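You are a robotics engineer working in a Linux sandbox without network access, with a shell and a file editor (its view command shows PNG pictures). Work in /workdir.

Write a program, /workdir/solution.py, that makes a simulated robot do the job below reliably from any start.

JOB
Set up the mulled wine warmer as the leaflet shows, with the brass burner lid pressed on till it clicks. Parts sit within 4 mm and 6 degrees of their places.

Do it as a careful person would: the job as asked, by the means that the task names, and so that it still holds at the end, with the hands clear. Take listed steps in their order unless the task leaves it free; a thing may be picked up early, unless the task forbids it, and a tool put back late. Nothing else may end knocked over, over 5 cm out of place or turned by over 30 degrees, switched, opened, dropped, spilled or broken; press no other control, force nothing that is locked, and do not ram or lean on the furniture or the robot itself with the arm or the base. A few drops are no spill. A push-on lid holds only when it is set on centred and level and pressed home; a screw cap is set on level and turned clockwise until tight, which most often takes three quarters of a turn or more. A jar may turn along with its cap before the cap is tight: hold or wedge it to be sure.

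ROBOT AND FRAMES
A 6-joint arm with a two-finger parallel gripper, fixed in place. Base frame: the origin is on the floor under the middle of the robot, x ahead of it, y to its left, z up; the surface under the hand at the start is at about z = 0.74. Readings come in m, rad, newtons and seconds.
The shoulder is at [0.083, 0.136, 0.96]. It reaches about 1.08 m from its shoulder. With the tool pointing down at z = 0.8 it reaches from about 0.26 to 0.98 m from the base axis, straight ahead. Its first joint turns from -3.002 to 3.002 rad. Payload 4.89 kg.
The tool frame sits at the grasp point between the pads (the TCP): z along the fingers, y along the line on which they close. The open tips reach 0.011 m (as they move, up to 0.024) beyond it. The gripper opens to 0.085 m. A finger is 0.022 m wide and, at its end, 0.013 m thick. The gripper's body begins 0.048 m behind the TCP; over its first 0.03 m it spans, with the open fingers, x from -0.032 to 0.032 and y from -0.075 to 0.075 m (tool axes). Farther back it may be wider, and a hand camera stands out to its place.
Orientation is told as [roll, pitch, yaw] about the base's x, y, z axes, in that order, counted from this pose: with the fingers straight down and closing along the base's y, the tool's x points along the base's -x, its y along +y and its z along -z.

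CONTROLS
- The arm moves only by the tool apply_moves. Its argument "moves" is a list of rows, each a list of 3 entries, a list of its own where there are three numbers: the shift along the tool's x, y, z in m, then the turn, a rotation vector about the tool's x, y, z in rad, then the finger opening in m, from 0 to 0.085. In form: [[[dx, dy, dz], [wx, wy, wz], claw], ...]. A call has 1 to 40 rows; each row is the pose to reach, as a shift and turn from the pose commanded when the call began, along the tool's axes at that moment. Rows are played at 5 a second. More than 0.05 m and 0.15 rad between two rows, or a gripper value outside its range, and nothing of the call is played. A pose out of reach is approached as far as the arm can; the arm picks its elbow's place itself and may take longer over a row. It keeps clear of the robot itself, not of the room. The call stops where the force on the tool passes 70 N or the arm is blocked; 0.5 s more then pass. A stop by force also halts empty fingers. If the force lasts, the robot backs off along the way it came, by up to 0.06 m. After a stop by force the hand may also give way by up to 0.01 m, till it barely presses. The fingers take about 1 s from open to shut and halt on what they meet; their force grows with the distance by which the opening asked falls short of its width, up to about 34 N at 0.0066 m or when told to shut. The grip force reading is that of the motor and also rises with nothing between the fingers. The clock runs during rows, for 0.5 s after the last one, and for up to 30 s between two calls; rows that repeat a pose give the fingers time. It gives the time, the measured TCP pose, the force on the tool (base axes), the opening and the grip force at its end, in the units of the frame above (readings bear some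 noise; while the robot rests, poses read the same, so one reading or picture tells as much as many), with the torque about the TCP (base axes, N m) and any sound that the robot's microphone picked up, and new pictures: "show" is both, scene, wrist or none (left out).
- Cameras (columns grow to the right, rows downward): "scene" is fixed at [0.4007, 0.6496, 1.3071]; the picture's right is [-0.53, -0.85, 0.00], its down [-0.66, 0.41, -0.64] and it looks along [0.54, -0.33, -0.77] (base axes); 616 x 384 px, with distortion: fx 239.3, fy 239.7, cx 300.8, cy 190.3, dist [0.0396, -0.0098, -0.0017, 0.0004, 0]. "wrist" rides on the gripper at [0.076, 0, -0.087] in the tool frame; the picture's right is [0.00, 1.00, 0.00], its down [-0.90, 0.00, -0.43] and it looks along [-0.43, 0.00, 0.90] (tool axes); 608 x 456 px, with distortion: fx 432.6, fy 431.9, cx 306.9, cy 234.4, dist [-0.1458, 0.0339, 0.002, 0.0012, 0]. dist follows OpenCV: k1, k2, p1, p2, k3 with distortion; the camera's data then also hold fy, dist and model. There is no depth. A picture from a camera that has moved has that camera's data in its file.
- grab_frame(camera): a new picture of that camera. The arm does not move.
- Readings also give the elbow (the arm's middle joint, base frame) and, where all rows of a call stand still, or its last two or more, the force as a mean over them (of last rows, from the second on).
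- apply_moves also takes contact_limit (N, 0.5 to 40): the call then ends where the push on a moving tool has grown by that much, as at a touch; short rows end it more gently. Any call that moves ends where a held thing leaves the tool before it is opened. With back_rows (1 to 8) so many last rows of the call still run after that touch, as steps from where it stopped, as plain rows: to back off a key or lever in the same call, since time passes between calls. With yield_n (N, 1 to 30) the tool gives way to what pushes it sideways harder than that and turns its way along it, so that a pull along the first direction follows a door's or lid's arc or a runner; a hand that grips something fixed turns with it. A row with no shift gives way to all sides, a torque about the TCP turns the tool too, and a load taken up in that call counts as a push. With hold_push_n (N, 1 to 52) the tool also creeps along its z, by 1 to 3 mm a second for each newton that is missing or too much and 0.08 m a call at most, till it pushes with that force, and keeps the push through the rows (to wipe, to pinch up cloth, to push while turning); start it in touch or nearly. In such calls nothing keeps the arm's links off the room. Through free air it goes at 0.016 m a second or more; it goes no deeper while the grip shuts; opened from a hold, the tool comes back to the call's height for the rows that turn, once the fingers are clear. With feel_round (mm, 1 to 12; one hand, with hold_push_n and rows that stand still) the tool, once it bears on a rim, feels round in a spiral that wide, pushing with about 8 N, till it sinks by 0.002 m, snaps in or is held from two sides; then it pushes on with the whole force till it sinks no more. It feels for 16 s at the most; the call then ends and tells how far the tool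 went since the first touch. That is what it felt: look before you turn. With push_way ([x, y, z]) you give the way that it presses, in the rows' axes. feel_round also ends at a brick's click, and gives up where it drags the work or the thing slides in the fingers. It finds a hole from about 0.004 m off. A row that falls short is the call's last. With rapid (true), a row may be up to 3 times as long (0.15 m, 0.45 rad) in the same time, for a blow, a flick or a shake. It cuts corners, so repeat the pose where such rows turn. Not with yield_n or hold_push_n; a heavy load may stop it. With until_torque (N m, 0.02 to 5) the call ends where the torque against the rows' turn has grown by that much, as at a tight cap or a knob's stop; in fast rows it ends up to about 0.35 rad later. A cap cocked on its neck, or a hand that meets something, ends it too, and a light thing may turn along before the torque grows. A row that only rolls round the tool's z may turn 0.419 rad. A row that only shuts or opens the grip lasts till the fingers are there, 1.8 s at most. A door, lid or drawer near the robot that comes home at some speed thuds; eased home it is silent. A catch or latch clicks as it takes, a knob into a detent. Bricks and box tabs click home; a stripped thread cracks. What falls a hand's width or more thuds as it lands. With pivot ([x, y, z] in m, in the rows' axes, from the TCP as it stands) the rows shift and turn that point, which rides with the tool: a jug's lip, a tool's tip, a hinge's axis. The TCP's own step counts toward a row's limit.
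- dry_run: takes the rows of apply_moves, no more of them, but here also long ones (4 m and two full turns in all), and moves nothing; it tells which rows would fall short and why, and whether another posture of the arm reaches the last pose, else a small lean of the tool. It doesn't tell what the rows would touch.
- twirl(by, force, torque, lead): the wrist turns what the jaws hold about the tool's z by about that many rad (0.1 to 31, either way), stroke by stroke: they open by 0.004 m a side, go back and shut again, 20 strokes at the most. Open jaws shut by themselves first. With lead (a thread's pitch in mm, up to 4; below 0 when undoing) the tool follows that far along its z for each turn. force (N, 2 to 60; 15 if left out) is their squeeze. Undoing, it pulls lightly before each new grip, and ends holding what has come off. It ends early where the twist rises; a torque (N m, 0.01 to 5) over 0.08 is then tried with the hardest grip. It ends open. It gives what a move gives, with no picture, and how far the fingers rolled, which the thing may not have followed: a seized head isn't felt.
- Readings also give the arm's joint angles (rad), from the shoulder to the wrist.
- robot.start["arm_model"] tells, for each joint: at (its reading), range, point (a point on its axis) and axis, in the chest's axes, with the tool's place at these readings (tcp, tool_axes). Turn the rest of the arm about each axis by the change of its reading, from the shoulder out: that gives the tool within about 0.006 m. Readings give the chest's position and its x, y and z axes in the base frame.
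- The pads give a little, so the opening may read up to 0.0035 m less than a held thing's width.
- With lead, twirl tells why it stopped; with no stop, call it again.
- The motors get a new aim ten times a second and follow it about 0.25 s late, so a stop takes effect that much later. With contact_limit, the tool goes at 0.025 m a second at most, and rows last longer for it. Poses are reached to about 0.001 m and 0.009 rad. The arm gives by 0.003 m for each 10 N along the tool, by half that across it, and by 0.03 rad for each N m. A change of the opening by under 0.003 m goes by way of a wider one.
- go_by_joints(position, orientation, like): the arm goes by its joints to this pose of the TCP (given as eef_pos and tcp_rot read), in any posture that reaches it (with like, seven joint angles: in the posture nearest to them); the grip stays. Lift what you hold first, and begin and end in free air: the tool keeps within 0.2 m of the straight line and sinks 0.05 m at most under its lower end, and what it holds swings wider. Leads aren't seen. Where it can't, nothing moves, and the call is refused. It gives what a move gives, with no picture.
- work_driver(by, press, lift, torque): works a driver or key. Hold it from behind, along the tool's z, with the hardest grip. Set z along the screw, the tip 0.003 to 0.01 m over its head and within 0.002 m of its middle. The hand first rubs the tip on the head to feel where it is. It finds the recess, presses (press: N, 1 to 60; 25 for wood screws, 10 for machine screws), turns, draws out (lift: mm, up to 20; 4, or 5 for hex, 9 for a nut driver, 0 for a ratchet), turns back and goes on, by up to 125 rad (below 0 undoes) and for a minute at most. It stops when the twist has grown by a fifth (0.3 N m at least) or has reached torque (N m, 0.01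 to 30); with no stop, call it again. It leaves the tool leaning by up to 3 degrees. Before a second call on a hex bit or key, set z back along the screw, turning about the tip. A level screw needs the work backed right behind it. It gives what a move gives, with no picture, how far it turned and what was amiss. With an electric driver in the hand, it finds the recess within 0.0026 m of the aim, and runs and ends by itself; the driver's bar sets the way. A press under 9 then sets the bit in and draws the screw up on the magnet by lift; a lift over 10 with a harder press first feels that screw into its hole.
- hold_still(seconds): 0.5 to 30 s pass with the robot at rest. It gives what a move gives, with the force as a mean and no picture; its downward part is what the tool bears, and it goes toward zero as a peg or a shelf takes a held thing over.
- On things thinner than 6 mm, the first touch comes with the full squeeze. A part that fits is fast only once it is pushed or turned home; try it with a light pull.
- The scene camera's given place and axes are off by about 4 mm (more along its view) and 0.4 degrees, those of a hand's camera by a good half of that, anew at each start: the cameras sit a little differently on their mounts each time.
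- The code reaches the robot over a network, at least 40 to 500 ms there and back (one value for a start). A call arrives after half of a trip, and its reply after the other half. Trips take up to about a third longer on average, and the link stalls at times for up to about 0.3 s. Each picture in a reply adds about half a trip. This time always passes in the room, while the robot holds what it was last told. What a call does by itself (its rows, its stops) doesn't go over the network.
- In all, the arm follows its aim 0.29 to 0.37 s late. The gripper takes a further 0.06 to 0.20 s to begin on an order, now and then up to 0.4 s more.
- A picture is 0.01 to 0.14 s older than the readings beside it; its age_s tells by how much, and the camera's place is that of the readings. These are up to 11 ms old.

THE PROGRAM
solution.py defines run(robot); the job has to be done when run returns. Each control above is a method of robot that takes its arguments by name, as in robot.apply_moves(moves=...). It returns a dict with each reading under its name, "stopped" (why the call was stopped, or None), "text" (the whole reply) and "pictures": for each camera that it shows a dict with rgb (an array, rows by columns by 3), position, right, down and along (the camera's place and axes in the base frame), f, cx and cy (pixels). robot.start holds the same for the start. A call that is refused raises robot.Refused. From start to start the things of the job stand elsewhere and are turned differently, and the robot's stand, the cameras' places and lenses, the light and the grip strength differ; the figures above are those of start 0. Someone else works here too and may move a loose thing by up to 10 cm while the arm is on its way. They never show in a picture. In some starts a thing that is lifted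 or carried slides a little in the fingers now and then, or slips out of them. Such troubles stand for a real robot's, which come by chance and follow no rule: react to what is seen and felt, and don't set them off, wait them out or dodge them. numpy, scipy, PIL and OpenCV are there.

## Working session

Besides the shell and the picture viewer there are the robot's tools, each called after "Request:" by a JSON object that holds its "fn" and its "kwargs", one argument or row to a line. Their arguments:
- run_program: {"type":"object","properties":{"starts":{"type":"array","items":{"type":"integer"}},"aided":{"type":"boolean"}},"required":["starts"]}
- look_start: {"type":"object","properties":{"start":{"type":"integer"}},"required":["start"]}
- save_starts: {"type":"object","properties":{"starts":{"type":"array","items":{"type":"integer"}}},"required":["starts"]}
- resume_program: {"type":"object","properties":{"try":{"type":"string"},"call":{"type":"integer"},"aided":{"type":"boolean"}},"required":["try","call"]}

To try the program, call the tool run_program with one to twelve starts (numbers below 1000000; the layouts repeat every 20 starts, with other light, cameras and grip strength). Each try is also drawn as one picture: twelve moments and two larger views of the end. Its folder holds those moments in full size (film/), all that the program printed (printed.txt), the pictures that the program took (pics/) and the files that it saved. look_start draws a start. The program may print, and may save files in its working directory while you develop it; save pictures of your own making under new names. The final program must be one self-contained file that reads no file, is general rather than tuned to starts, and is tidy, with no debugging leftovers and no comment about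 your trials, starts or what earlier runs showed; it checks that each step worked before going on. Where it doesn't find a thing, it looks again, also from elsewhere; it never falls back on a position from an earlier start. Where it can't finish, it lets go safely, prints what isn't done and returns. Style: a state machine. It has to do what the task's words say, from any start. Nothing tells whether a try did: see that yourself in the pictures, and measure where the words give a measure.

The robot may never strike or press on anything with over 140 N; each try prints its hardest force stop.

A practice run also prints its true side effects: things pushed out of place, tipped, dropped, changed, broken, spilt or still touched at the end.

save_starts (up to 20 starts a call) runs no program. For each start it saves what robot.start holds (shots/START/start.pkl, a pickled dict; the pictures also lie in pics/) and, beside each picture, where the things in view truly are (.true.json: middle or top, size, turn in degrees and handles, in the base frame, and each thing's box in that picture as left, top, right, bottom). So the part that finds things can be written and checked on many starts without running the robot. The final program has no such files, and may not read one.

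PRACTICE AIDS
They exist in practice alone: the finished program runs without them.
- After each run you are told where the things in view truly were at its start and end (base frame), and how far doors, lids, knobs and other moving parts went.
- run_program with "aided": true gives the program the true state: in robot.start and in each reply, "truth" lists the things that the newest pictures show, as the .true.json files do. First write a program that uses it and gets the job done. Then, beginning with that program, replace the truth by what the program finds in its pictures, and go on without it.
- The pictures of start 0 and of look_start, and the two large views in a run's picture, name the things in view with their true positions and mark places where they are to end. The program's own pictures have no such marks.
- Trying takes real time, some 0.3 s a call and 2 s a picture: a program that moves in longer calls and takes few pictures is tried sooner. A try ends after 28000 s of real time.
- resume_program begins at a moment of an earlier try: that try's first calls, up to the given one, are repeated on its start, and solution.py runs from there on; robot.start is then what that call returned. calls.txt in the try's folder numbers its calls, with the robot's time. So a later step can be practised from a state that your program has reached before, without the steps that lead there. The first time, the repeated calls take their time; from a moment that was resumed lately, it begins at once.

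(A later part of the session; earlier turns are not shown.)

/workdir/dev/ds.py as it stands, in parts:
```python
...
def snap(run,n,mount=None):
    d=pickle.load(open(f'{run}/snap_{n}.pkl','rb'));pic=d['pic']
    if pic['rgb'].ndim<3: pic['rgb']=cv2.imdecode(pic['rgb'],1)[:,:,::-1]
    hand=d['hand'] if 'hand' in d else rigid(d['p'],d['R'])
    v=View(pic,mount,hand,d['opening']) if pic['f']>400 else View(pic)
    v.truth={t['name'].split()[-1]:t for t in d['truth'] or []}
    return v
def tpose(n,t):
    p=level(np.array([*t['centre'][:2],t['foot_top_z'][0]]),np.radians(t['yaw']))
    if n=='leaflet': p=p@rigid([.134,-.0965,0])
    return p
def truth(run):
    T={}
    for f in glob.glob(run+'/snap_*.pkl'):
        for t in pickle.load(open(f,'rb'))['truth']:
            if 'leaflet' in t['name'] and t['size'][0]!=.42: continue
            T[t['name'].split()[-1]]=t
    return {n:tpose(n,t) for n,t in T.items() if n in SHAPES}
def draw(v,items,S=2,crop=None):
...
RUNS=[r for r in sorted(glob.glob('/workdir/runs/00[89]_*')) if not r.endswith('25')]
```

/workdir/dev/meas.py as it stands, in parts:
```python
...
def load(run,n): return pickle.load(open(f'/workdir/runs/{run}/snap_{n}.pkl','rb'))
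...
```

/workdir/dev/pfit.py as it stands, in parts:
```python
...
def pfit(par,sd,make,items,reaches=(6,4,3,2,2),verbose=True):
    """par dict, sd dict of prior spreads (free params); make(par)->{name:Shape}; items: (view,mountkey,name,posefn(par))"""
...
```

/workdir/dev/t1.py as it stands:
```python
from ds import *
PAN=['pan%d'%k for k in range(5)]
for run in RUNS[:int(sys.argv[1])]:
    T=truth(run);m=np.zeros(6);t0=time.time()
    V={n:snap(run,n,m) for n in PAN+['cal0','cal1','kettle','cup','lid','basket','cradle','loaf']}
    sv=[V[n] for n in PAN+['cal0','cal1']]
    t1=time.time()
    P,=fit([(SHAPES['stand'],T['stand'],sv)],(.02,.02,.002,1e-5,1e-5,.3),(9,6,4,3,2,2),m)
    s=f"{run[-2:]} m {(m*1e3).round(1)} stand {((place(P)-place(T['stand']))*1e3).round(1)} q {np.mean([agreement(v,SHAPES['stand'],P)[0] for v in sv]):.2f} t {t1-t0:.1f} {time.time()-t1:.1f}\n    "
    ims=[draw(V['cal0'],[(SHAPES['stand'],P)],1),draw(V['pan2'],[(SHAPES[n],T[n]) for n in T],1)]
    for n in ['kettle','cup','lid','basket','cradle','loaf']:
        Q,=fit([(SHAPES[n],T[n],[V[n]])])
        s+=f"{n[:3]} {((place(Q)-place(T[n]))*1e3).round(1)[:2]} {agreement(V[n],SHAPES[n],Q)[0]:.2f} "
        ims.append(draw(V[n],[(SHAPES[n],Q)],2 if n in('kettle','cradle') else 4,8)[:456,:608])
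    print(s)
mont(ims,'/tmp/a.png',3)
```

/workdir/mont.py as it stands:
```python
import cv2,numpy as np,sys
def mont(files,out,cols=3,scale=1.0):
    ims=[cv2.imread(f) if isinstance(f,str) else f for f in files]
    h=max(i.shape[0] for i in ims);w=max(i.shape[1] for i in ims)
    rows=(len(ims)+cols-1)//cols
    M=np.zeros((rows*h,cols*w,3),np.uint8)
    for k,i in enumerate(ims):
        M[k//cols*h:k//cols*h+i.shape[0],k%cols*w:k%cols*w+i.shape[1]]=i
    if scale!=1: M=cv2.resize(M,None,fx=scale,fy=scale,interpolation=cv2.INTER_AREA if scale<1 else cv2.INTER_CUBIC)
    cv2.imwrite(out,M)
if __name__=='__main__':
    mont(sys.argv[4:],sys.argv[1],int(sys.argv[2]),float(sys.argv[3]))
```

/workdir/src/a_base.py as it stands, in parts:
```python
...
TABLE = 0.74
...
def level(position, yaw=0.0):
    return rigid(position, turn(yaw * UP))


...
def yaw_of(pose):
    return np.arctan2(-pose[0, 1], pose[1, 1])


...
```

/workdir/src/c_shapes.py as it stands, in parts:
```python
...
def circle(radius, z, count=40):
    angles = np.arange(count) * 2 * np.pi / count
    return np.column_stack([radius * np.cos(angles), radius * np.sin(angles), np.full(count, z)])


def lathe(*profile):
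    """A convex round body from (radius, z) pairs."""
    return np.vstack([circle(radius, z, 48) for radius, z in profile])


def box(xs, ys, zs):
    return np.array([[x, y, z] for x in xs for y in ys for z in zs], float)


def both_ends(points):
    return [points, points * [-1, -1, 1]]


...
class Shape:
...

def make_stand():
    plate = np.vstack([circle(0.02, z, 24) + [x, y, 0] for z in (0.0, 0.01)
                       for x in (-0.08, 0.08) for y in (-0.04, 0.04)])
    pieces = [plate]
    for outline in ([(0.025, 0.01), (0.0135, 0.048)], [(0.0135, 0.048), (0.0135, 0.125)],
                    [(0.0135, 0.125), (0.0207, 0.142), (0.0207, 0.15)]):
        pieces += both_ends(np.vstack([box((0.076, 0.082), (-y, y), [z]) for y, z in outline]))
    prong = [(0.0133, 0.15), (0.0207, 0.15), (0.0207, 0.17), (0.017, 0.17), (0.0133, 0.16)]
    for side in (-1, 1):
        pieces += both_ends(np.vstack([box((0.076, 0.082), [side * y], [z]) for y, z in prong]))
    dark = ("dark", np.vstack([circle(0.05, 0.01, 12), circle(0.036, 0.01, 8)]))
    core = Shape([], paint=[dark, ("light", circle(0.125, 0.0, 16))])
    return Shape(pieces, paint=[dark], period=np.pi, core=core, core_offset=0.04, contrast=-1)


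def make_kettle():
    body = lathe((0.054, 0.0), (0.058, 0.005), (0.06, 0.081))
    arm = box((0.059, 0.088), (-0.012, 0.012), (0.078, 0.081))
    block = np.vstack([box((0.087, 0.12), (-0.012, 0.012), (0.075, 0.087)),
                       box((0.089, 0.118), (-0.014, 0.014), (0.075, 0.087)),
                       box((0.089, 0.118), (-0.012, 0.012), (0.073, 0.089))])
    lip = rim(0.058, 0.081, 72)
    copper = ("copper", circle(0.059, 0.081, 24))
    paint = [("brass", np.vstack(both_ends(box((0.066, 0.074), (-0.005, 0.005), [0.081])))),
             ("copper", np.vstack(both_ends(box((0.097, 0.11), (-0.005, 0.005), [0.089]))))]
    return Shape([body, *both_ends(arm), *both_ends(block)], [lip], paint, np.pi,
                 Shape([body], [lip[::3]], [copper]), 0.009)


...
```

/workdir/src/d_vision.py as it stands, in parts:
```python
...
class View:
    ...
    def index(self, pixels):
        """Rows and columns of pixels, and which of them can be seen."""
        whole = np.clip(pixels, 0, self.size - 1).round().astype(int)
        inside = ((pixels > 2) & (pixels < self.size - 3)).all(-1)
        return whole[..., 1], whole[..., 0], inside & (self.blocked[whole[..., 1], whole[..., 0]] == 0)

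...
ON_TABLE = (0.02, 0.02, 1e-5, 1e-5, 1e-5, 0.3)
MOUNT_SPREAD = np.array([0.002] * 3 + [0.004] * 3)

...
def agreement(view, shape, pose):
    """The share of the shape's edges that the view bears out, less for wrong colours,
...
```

View /tmp/a.png

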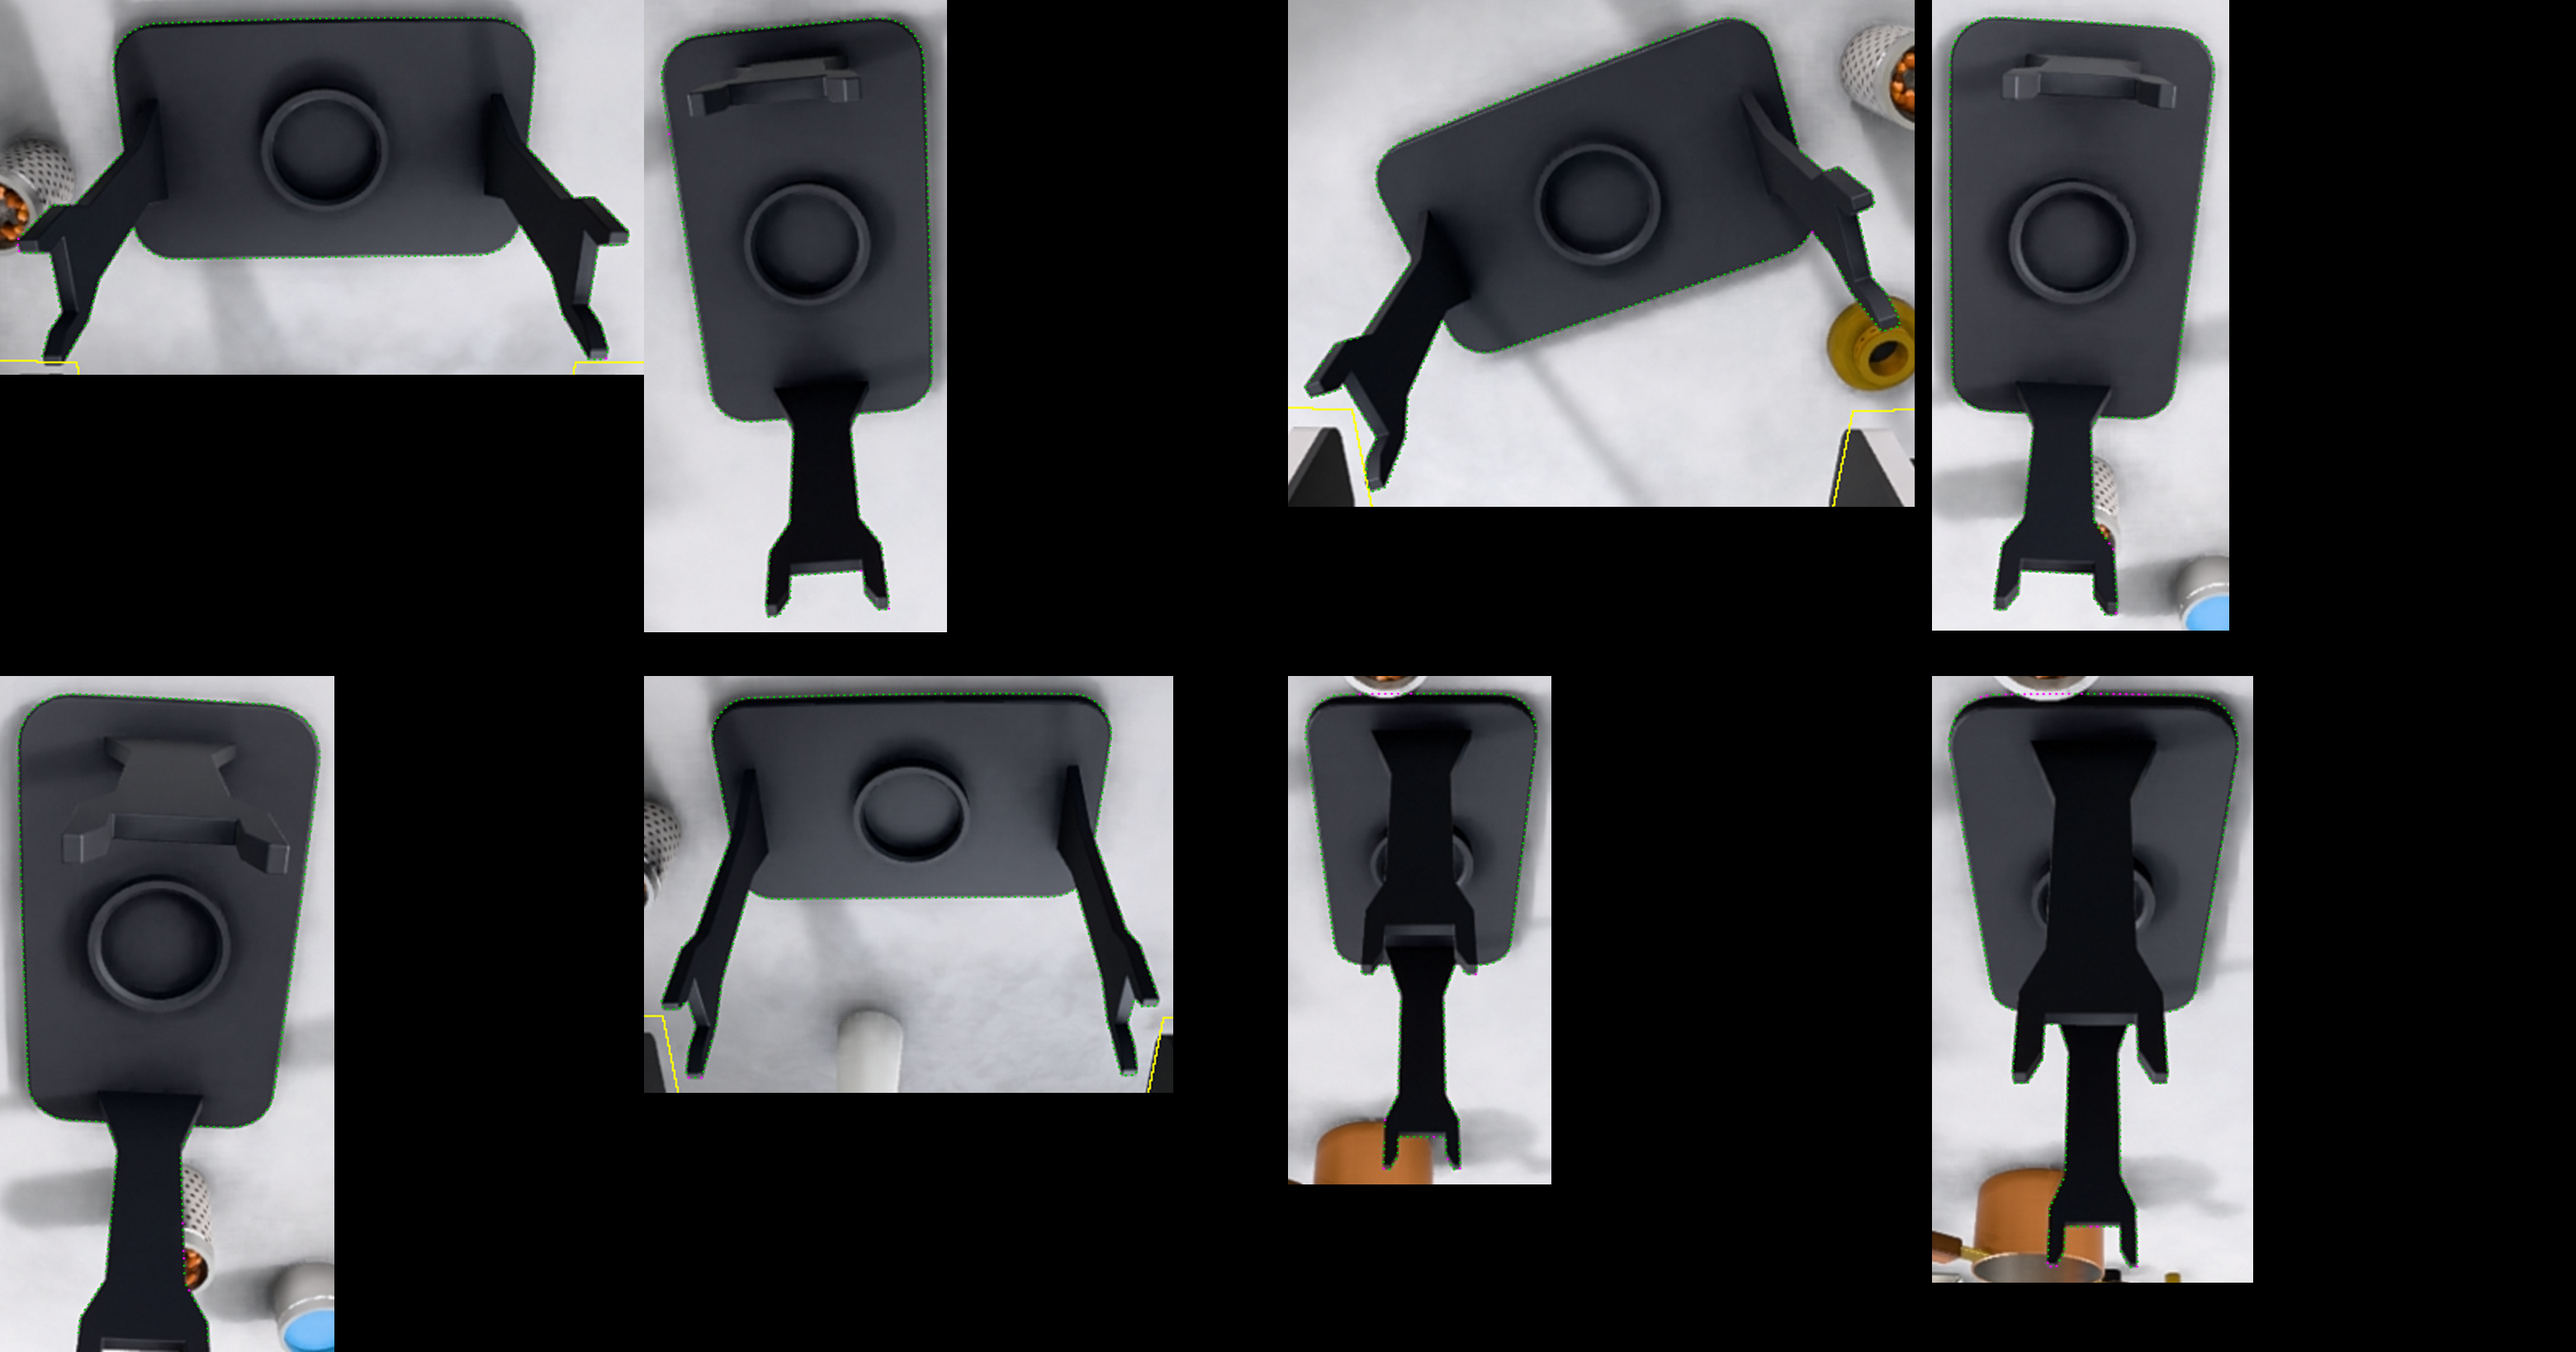

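```bash
cd /workdir && python3 - <<'EOF'
import re
s=open('src/c_shapes.py').read()
a=s.index('def make_stand');b=s.index('def make_kettle')
s=s[:a]+'''def make_stand():
    plate = np.vstack([circle(radius, z, 24) + [x, y, 0] for radius, z in ((0.0198, 0), (0.0198, 0.009), (0.019, 0.01))
                       for x in (-0.08, 0.08) for y in (-0.04, 0.04)])
    pieces, thickness = [plate], (0.0793, 0.0847)
    for outline in ([(0.0258, 0.01), (0.0136, 0.0495)], [(0.0136, 0.0495), (0.0136, 0.1257)],
                    [(0.0136, 0.1257), (0.0207, 0.1423), (0.0207, 0.15)]):
        pieces += both_ends(np.vstack([box(thickness, (-y, y), [z]) for y, z in outline]))
    prong = [(0.0133, 0.15), (0.0207, 0.15), (0.0207, 0.17), (0.017, 0.17), (0.0133, 0.162)]
    for side in (-1, 1):
        pieces += both_ends(np.vstack([box(thickness, [side * y], [z]) for y, z in prong]))
    dark = ("dark", np.vstack([circle(0.05, 0.01, 12), circle(0.036, 0.01, 8)]))
    core = Shape([], paint=[dark, ("light", circle(0.125, 0.0, 16))])
    return Shape(pieces, paint=[dark], period=np.pi, core=core, core_offset=0.04, contrast=-1)


'''+s[b:]
open('src/c_shapes.py','w').write(s)
s=open('src/d_vision.py').read()
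s=s.replace("MOUNT_SPREAD = np.array([0.002] * 3 + [0.004] * 3)","MOUNT_SPREAD = np.array([0.002, 0.002, 0.004, 0.005, 0.005, 0.005])")
open('src/d_vision.py','w').write(s)
import glob,json
zs=set()
for f in glob.glob('shots/*/pics/000_scene.true.json'):
    j=json.load(open(f))
    for t in (j['things'] if isinstance(j,dict) else j):
        if 'stand' in t['name']: zs.add(tuple(t['foot_top_z']))
print(zs)
EOF
cd dev && python3 t1.py 19
```

```text
{(0.74, 0.91)}
20 m [ 2.   0.3  1.1 -2.5  3.7 -1.8] stand [-0.2  0.5  0.3] q 0.96 t 0.6 1.1
    ket [ 0.  -0.2] 0.84 cup [ 0.3 -0.2] 0.94 lid [-0.2  0.1] 0.98 bas [ 0.7 -0. ] 0.95 cra [ 0.5 -0.6] 0.77 loa [2.  0.6] 0.86 
21 m [ 0.3  0.9  3.1 -3.8 -0.5 -3.6] stand [-0.3  0.8  0.6] q 0.99 t 0.6 1.1
    ket [-0.3 -0.1] 0.93 cup [-0.2  0.5] 0.95 lid [0.3 0.4] 0.97 bas [-0.1  0.4] 0.96 cra [1.  0.6] 0.84 loa [1.7 0. ] 0.91 
22 m [ 0.5  1.8 -4.2 -2.4  1.9  5.4] stand [-0.6 -0.3 -1. ] q 0.98 t 0.5 1.1
    ket [-0.9 -0.4] 0.69 cup [-0.4 -0.4] 0.90 lid [ 0.2 -0.9] 0.87 bas [-0.5 -0.2] 0.93 cra [-0.  -0.8] 0.77 loa [ 0.6 -1.1] 0.90 
23 m [ 1.4  2.8  0.4 -2.4  4.5 -3.5] stand [ 0.7 -0.9 -0.3] q 0.94 t 0.5 1.1
    ket [-0.5 -1. ] 0.81 cup [-0.3 -0.8] 0.92 lid [ 0.7 -1.1] 0.94 bas [ 0.4 -0.3] 0.97 cra [ 0.7 -0.6] 0.83 loa [ 1.3 -1.2] 0.98 
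24 m [ 0.2  0.5  3.  -1.6  3.9 -0.3] stand [-0.1 -0.5  0.1] q 0.97 t 0.5 1.1
    ket [ 0.4 -0.4] 0.81 cup [ 0.8 -0.6] 0.88 lid [ 0.7 -0.2] 0.95 bas [0.8 0. ] 0.93 cra [ 0.4 -0.6] 0.68 loa [ 1.6 -0.9] 0.78 
26 m [ 0.2 -1.8  1.9 -4.2  2.7  0.9] stand [-0.6  0.5 -0.9] q 1.00 t 0.7 2.1
    ket [-0.7  0.2] 0.64 cup [-0.5  0.7] 0.93 lid [-0.   0.8] 0.95 bas [0.2 0.5] 0.94 cra [ 0.1 -0.2] 0.69 loa [-0.1  0.3] 0.99 
27 m [ 0.4 -0.1  0.8 -6.4 -0.6  5.7] stand [ 0.2  0.1 -0.5] q 1.00 t 1.0 2.0
    ket [-1.6  0. ] 0.72 cup [-0.1 -0.3] 0.94 lid [-0.2  0. ] 0.90 bas [-0.3 -0.2] 0.94 cra [-0.4 -0.4] 0.86 loa [ 0.3 -0.7] 0.96 
28 m [ 0.1 -0.7 -3.9 -2.8  1.9  1.9] stand [0.1 0.5 0.5] q 0.99 t 0.8 2.2
    ket [-0.2  0.1] 0.89 cup [0.1 0.3] 0.92 lid [0.4 0.3] 0.96 bas [-0.1 -0.5] 0.90 cra [ 0.5 -0.3] 0.79 loa [ 1.4 -1.2] 0.82 
29 m [ 0.7  1.6 -2.4 -1.6 -2.6 -4.8] stand [-0.5 -0.2 -0.5] q 0.98 t 0.9 1.8
    ket [-0.4  0.5] 0.67 cup [-0.3 -0.1] 0.87 lid [ 0. -0.] 0.90 bas [ 0.1 -0.5] 0.89 cra [ 1.  -0.3] 0.67 loa [ 0.4 -0.5] 0.97 
30 m [-0.3 -1.3 -1.2 -4.6  2.   3.7] stand [ 0.6  0.3 -0. ] q 0.99 t 0.8 1.9
    ket [0.3 0.8] 0.84 cup [ 0.1 -0.2] 0.92 lid [0.6 0.4] 0.97 bas [0.5 0.1] 0.86 cra [-0.2 -0.1] 0.82 loa [ 1.8 -0.6] 0.91 
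31 m [-0.4  0.4 -0.7 -7.   1.  -1.1] stand [-1.1  0.7 -1.6] q 0.97 t 1.0 1.9
    ket [-1.7  0.1] 0.75 cup [-1.3  0.2] 0.92 lid [-0.7  0.9] 0.96 bas [-1.5  0.8] 0.93 cra [-0.7  0.5] 0.76 loa [-0.4 -0.6] 0.98 
32 m [-0.6  0.7 -1.3 -3.1  2.2  2.4] stand [-0.1 -0.1  1.8] q 0.99 t 0.8 1.9
    ket [1.5 0.8] 0.81 cup [1.1 0.4] 0.88 lid [1.4 0.7] 0.93 bas [ 1.3 -0.3] 0.91 cra [2.2 0.8] 0.78 loa [2.6 0.6] 0.82 
33 m [ 0.6  4.6  1.8  0.3 -1.3 -1.8] stand [ 1.1 -0.5  0.1] q 0.99 t 0.9 1.8
    ket [0.2 0.6] 0.71 cup [0.2 0. ] 0.96 lid [ 0.8 -0.4] 0.93 bas [ 1.2 -0.7] 0.89 cra [ 0.4 -0.2] 0.76 loa [ 1.1 -0.6] 0.99 
34 m [ 0.5  1.1  0.2 -4.9 -0.7 -1.1] stand [-0.7  0.2 -0.4] q 1.00 t 0.9 2.1
    ket [-0.9  0.2] 0.43 cup [-0.4  0.1] 0.94 lid [-0.2 -0. ] 0.97 bas [-0.8 -0.3] 0.94 cra [-0.4  0.5] 0.86 loa [-0.6 -0.6] 0.97 
35 m [-0.6 -2.3  4.1 -4.   2.  -3.4] stand [-0.7  0.4  0.8] q 0.99 t 0.9 2.2
    ket [-0.6 -0.2] 0.82 cup [0.7 0.1] 0.93 lid [-0.1 -0.6] 0.96 bas [-0.3  0.1] 0.93 cra [0.6 0.1] 0.86 loa [ 1.4 -0.1] 0.89 
36 m [ 2.6  0.1 -2.7  0.8  2.5  2.7] stand [0.6 0.1 0.5] q 0.99 t 0.8 1.8
    ket [-0.2  0.3] 0.87 cup [0.3 0.5] 0.94 lid [0.8 0.8] 0.96 bas [1.  0.7] 0.88 cra [0.9 0.6] 0.80 loa [ 1.8 -0.1] 0.97 
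37 m [ 0.  -0.1  2.2 -6.6 -0.4  1.1] stand [0.2 0.4 0.3] q 0.99 t 0.8 1.9
    ket [-0.3 -0.6] 0.65 cup [ 0.4 -0.1] 0.89 lid [-0.5  0.1] 0.97 bas [0.2 0.5] 0.96 cra [-0.2  0.1] 0.85 loa [0.7 0.1] 0.90 
38 m [-1.3 -1.4 -0.2  0.   0.4 -1.1] stand [ 0.2 -0.5 -0.1] q 0.99 t 0.8 1.9
    ket [-0.9  0.1] 0.84 cup [ 0.1 -0.7] 0.93 lid [-0.6 -0.3] 0.95 bas [ 0.3 -0.7] 0.92 cra [-0.6 -0.4] 0.80 loa [-0.2 -1.5] 0.98 
39 m [-0.2 -0.8  1.9  1.2  0.5 -0.5] stand [ 0.6 -0.9 -0.8] q 0.99 t 0.8 1.8
    ket [-0.8 -0.9] 0.71 cup [-0.2 -0.3] 0.94 lid [ 0.5 -0.7] 0.90 bas [ 0.4 -0.3] 0.93 cra [-0.  -0.2] 0.81 loa [ 0.7 -0.6] 0.89 
```

```bash
cd /workdir && python3 mont.py /tmp/a.png 3 1 runs/004_start0/snap_kettle_{top,mid,low}.png runs/004_start0/snap_cradle_{top,mid,low}.png runs/004_start0/snap_loaf_{top,low}.png runs/004_start0/snap_lid_low.png; ls runs/006_start12 | tr '\n' ' '
```

```text
calls.txt film film.png pics printed.txt snap_basket_at.pkl snap_basket_at.png snap_basket_done.pkl snap_basket_done.png snap_basket_hi.pkl snap_basket_hi.png snap_basket_lift.pkl snap_basket_lift.png snap_basket_lo.pkl snap_basket_lo.png snap_basket_over.pkl snap_basket_over.png snap_basket_pre.pkl snap_basket_pre.png snap_basket_set.pkl snap_basket_set.png snap_cradle_at.pkl snap_cradle_at.png snap_cradle_done.pkl snap_cradle_done.png snap_cradle_hi.pkl snap_cradle_hi.png snap_cradle_lift.pkl snap_cradle_lift.png snap_cradle_lo.pkl snap_cradle_lo.png snap_cradle_over.pkl snap_cradle_over.png snap_cradle_pre.pkl snap_cradle_pre.png snap_cradle_set.pkl snap_cradle_set.png snap_cup_at.pkl snap_cup_at.png snap_cup_done.pkl snap_cup_done.png snap_cup_hi.pkl snap_cup_hi.png snap_cup_lift.pkl snap_cup_lift.png snap_cup_lo.pkl snap_cup_lo.png snap_cup_over.pkl snap_cup_over.png snap_cup_pre.pkl snap_cup_pre.png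 snap_cup_set.pkl snap_cup_set.png snap_kettle_at.pkl snap_kettle_at.png snap_kettle_done.pkl snap_kettle_done.png snap_kettle_hi.pkl snap_kettle_hi.png snap_kettle_lift.pkl snap_kettle_lift.png snap_kettle_lo.pkl snap_kettle_lo.png snap_kettle_over.pkl snap_kettle_over.png snap_kettle_pre.pkl snap_kettle_pre.png snap_kettle_set.pkl snap_kettle_set.png snap_lid_at.pkl snap_lid_at.png snap_lid_done.pkl snap_lid_done.png snap_lid_hi.pkl snap_lid_hi.png snap_lid_lift.pkl snap_lid_lift.png snap_lid_lo.pkl snap_lid_lo.png snap_lid_over.pkl snap_lid_over.png snap_lid_pre.pkl snap_lid_pre.png snap_lid_set.pkl snap_lid_set.png snap_loaf_at.pkl snap_loaf_at.png snap_loaf_done.pkl snap_loaf_done.png snap_loaf_hi.pkl snap_loaf_hi.png snap_loaf_lift.pkl snap_loaf_lift.png snap_loaf_lo.pkl snap_loaf_lo.png snap_loaf_over.pkl snap_loaf_over.png snap_loaf_pre.pkl snap_loaf_pre.png snap_loaf_set.pkl snap_loaf_set.png solution.py 
```

View /tmp/a.png

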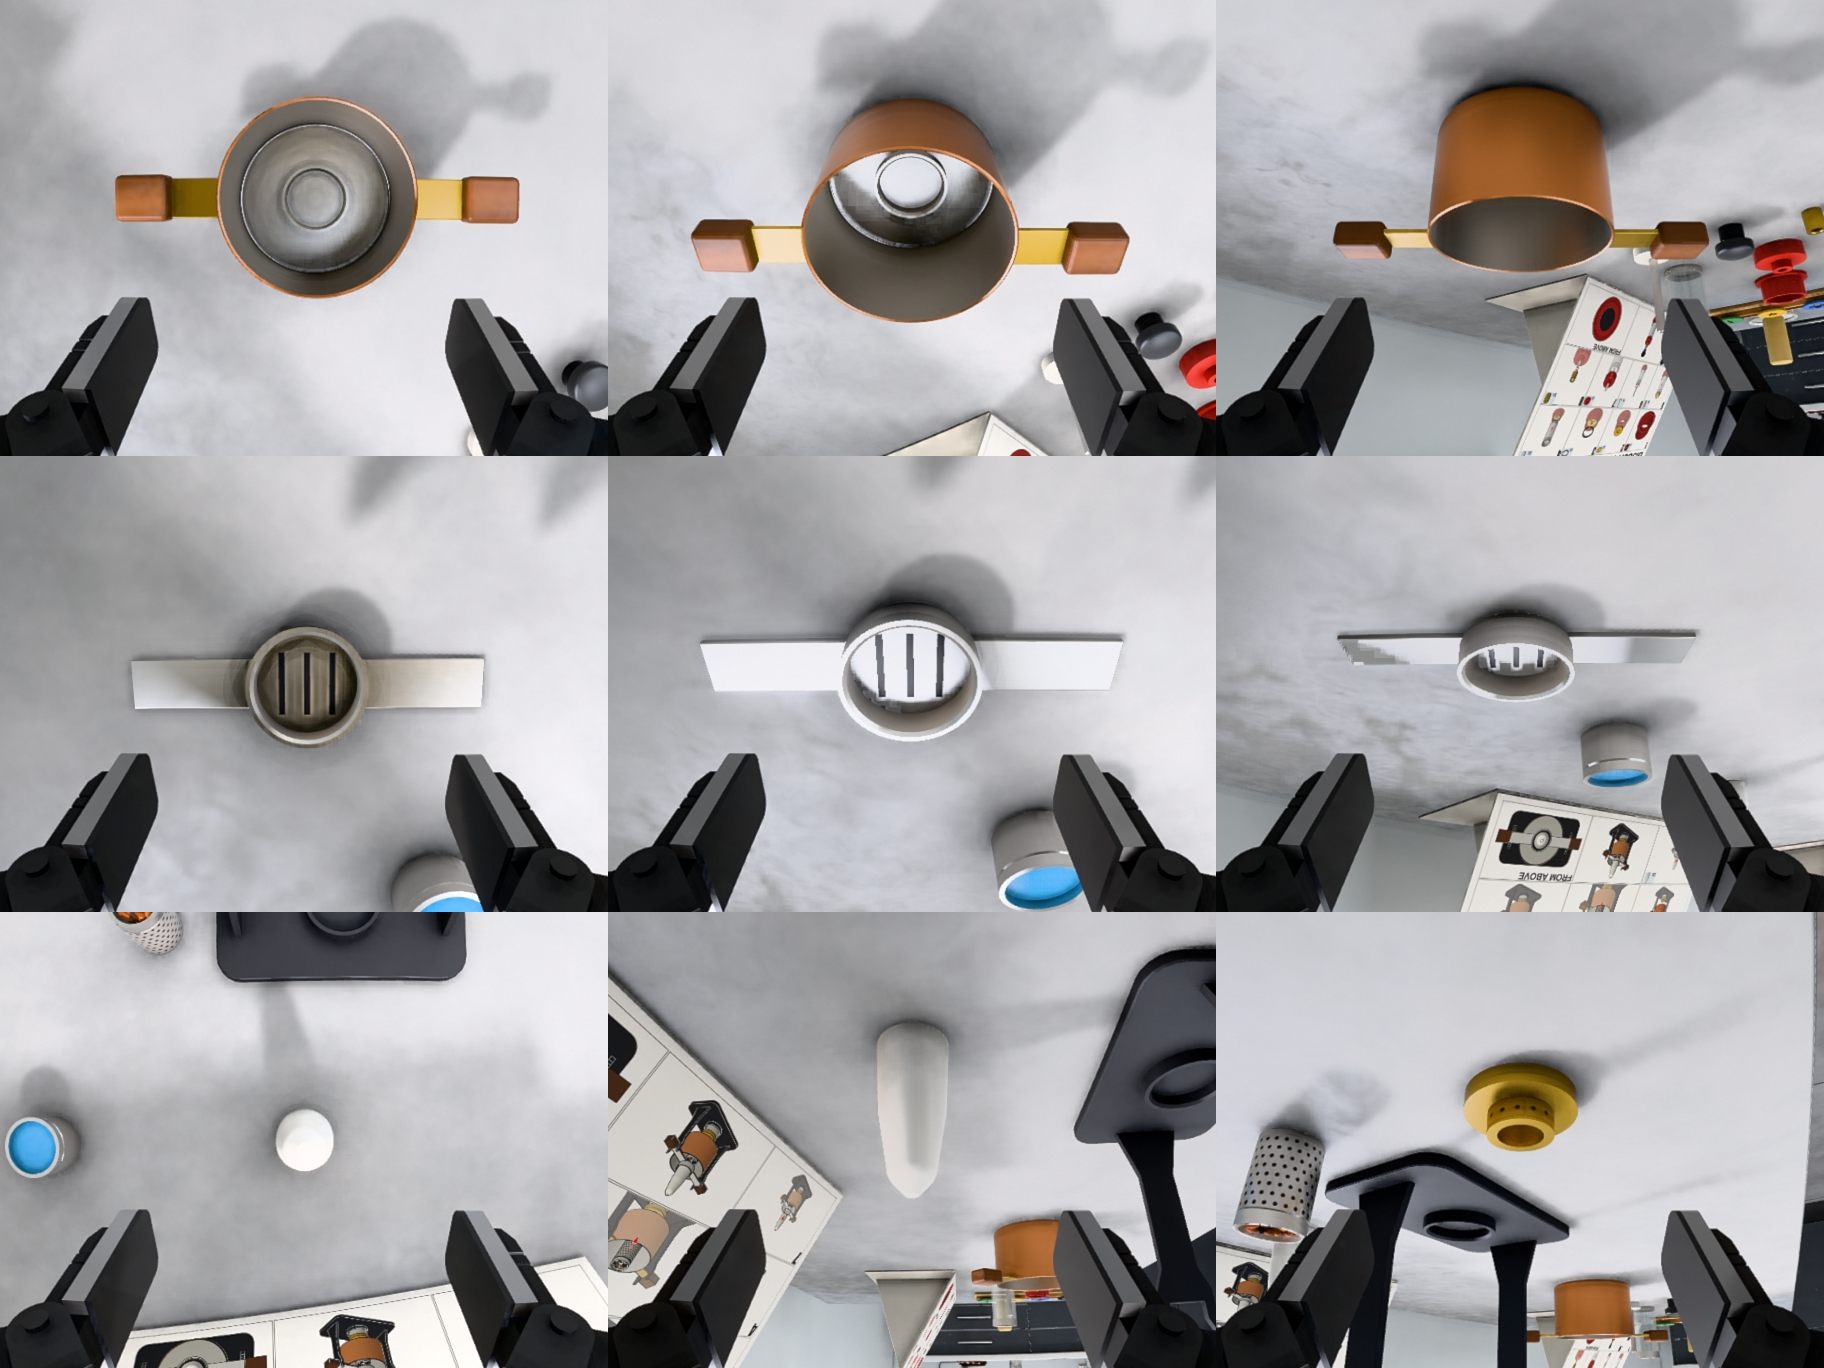

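```bash
cd /workdir/dev && cat > cal.py <<'EOF'
from ds import *
PAN=['pan%d'%k for k in range(5)]
out={}
for run in RUNS:
    T=truth(run);m=np.zeros(6)
    sv=[snap(run,n,m) for n in PAN+['cal0','cal1']]
    P,=fit([(SHAPES['stand'],T['stand'],sv)],ON_TABLE,(9,6,4,3,2,2),m);out[run]=(m,P,T)
out['/workdir/runs/004_start0']=(np.array([1.8,0,-1.5,-4.3,-.8,-1.7])*1e-3,None,None)
pickle.dump(out,open('cal.pkl','wb'))
EOF
python3 cal.py; cat > f2.py <<'EOF'
from pfit import *
CAL=pickle.load(open('cal.pkl','rb'))
G=dict(
 loaf=dict(r0=.022,r1=.023,z1=.002,r2=.0205,z2=.045,r3=.0137,z3=.086,r4=.004,z4=.102),
 kettle=dict(r0=.054,r1=.058,z1=.005,r2=.06,z2=.080,r3=.058,z3=.081,aw=.012,az0=.078,az1=.081,b0=.087,b1=.12,bw=.014,bz0=.073,bz1=.089,bv=.002),
 cradle=dict(r0=.0275,r1=.0275,z1=.017,r2=.0245,z2=.017,L=.085,w=.012,h=.003,sy=.012,sl=.015,sw=.001,sz=.003),
 cup=dict(r0=.022,r1=.024,z1=.002,r2=.024,z2=.034,r3=.021,z3=.034),
 lid=dict(r0=.0275,r1=.0275,z1=.01,r2=.016,z2=.022,r3=.011,z3=.022),
 basket=dict(r0=.017,r1=.019,z1=.002,z2=.05,r2=.02,z3=.058,r3=.017))
def mk1(n,p):
    class D: pass
    q=D();q.__dict__.update(p)
    if n=='loaf': return Shape([lathe((q.r0,0),(q.r1,q.z1),(q.r2,q.z2),(q.r3,q.z3),(q.r4,q.z4))])
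    if n=='kettle':
        body=lathe((q.r0,0),(q.r1,q.z1),(q.r2,q.z2));arm=box((.059,.088),(-q.aw,q.aw),(q.az0,q.az1));v=q.bv
        bl=np.vstack([box((q.b0,q.b1),(v-q.bw,q.bw-v),(q.bz0+v,q.bz1-v)),box((q.b0+v,q.b1-v),(-q.bw,q.bw),(q.bz0+v,q.bz1-v)),box((q.b0+v,q.b1-v),(v-q.bw,q.bw-v),(q.bz0,q.bz1))])
        return Shape([body,*both_ends(arm),*both_ends(bl)],[rim(q.r3,q.z3,72)])
    if n=='cradle':
        return Shape([lathe((q.r0,0),(q.r1,q.z1)),box((-q.L,q.L),(-q.w,q.w),(0,q.h))],[rim(q.r2,q.z2)])
    if n=='cup': return Shape([lathe((q.r0,0),(q.r1,q.z1),(q.r2,q.z2))],[rim(q.r3,q.z3)])
    if n=='lid': return Shape([lathe((q.r0,0),(q.r1,q.z1)),lathe((q.r2,.01),(q.r2,q.z2))],[rim(q.r3,q.z3)])
    if n=='basket': return Shape([lathe((q.r0,0),(q.r1,q.z1),(q.r1,q.z2)),lathe((q.r2,q.z2),(q.r2,q.z3))],[rim(q.r3,q.z3)])
T0=dict(loaf=(.713,.119,0),kettle=(.571,.544,140),cradle=(.69,-.226,-43),cup=(.633,-.074,0),lid=(.399,.03,0),basket=(.543,0,0))
for n in sys.argv[1:]:
    p=dict(G[n]);geo=list(p);sd={k:(.004 if k[0]=='z' and n=='loaf' else .001) for k in p};items=[]
    def add(run,names,key,T):
        m=CAL[run][0];p.update({f'{key}m{i}':m[i] for i in range(6)})
        p.update({key+'x':T[0,3],key+'y':T[1,3],key+'a':yaw_of(T)});sd.update({key+'x':.0004,key+'y':.0004,key+'a':.005})
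        for s in names:
            try: v=snap(run,s,m)
            except FileNotFoundError: continue
            pf=lambda p,key=key:level([p[key+'x'],p[key+'y'],TABLE],p[key+'a'])
            if agreement(v,SHAPES[n],pf(p))[1]>.8: items.append((v,key+'m',n,pf))
    add('/workdir/runs/004_start0',[n+'_top',n+'_mid',n+'_low'],'a',level([*T0[n][:2],.74],np.radians(T0[n][2])))
    for r in RUNS[:12]: add(r,['cal0','cal1','kettle','cup','lid','basket','cradle','loaf'],r[-2:],CAL[r][2][n])
    p,e=pfit(p,sd,lambda p:{n:mk1(n,p)},items,(4,3,2,2,2))
    print(n,' '.join(f"{k}={p[k]*1e3:.2f}({e[k]*1e3:.2f})" for k in geo))
    sh=mk1(n,p)
    mont([draw(v,[(sh,pf(p))],3 if n not in('kettle','cradle') else 2,10)[:400,:900] for v,_,_,pf in items[:12]],f'/tmp/{n}.png',6 if n not in('kettle','cradle') else 3)
EOF
(python3 f2.py loaf kettle cup & python3 f2.py cradle lid basket; wait)
```

```text
median 0.2111353862643049 2175
loaf r0=21.01(0.52) r1=22.83(0.06) z1=1.94(0.24) r2=20.19(0.13) z2=50.02(1.00) r3=13.06(0.10) z3=91.79(0.28) r4=4.58(0.53) z4=102.42(0.56)
median 0.26129204960119307 4947
kettle r0=54.00(1.00) r1=59.11(0.08) z1=3.98(0.24) r2=60.07(0.05) z2=80.31(0.14) r3=57.89(0.04) z3=79.99(0.12) aw=11.92(0.05) az0=77.32(0.18) az1=79.84(0.18) b0=87.43(0.19) b1=119.66(0.11) bw=13.60(0.06) bz0=71.65(0.19) bz1=89.11(0.18) bv=2.31(0.17)
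median 0.2040989825437782 3028
cup r0=22.00(1.00) r1=24.30(0.09) z1=1.41(0.30) r2=23.99(0.06) z2=34.88(0.18) r3=20.79(0.03) z3=34.35(0.11)
median 0.34288814905824666 5197
cradle r0=26.83(0.09) r1=27.64(0.06) z1=17.38(0.13) r2=23.84(0.04) z2=15.86(0.10) L=85.25(0.07) w=11.67(0.03) h=3.33(0.11) sy=12.00(1.00) sl=15.00(1.00) sw=1.00(1.00) sz=3.00(1.00)
median 0.21501939083223423 3925
lid r0=27.37(0.05) r1=27.45(0.05) z1=10.44(0.15) r2=16.08(0.49) z2=21.99(0.39) r3=10.71(0.03) z3=22.51(0.09)
median 0.267092406027548 2985
basket r0=18.58(0.16) r1=19.44(0.07) z1=5.38(0.59) z2=50.02(0.93) r2=20.06(0.04) z3=58.35(0.08) r3=16.79(0.03)
```

```bash
cd /workdir && python3 -c "
import cv2,numpy as np
ims=[cv2.imread(f'/tmp/{n}.png') for n in ('loaf','cradle','kettle')]
w=1800
ims=[cv2.resize(i,(w,int(i.shape[0]*w/i.shape[1])),interpolation=cv2.INTER_AREA) for i in ims]
cv2.imwrite('/tmp/a.png',np.vstack([ims[0],ims[1][:700],ims[2][:600]]))"
```

```text
(no output)
```

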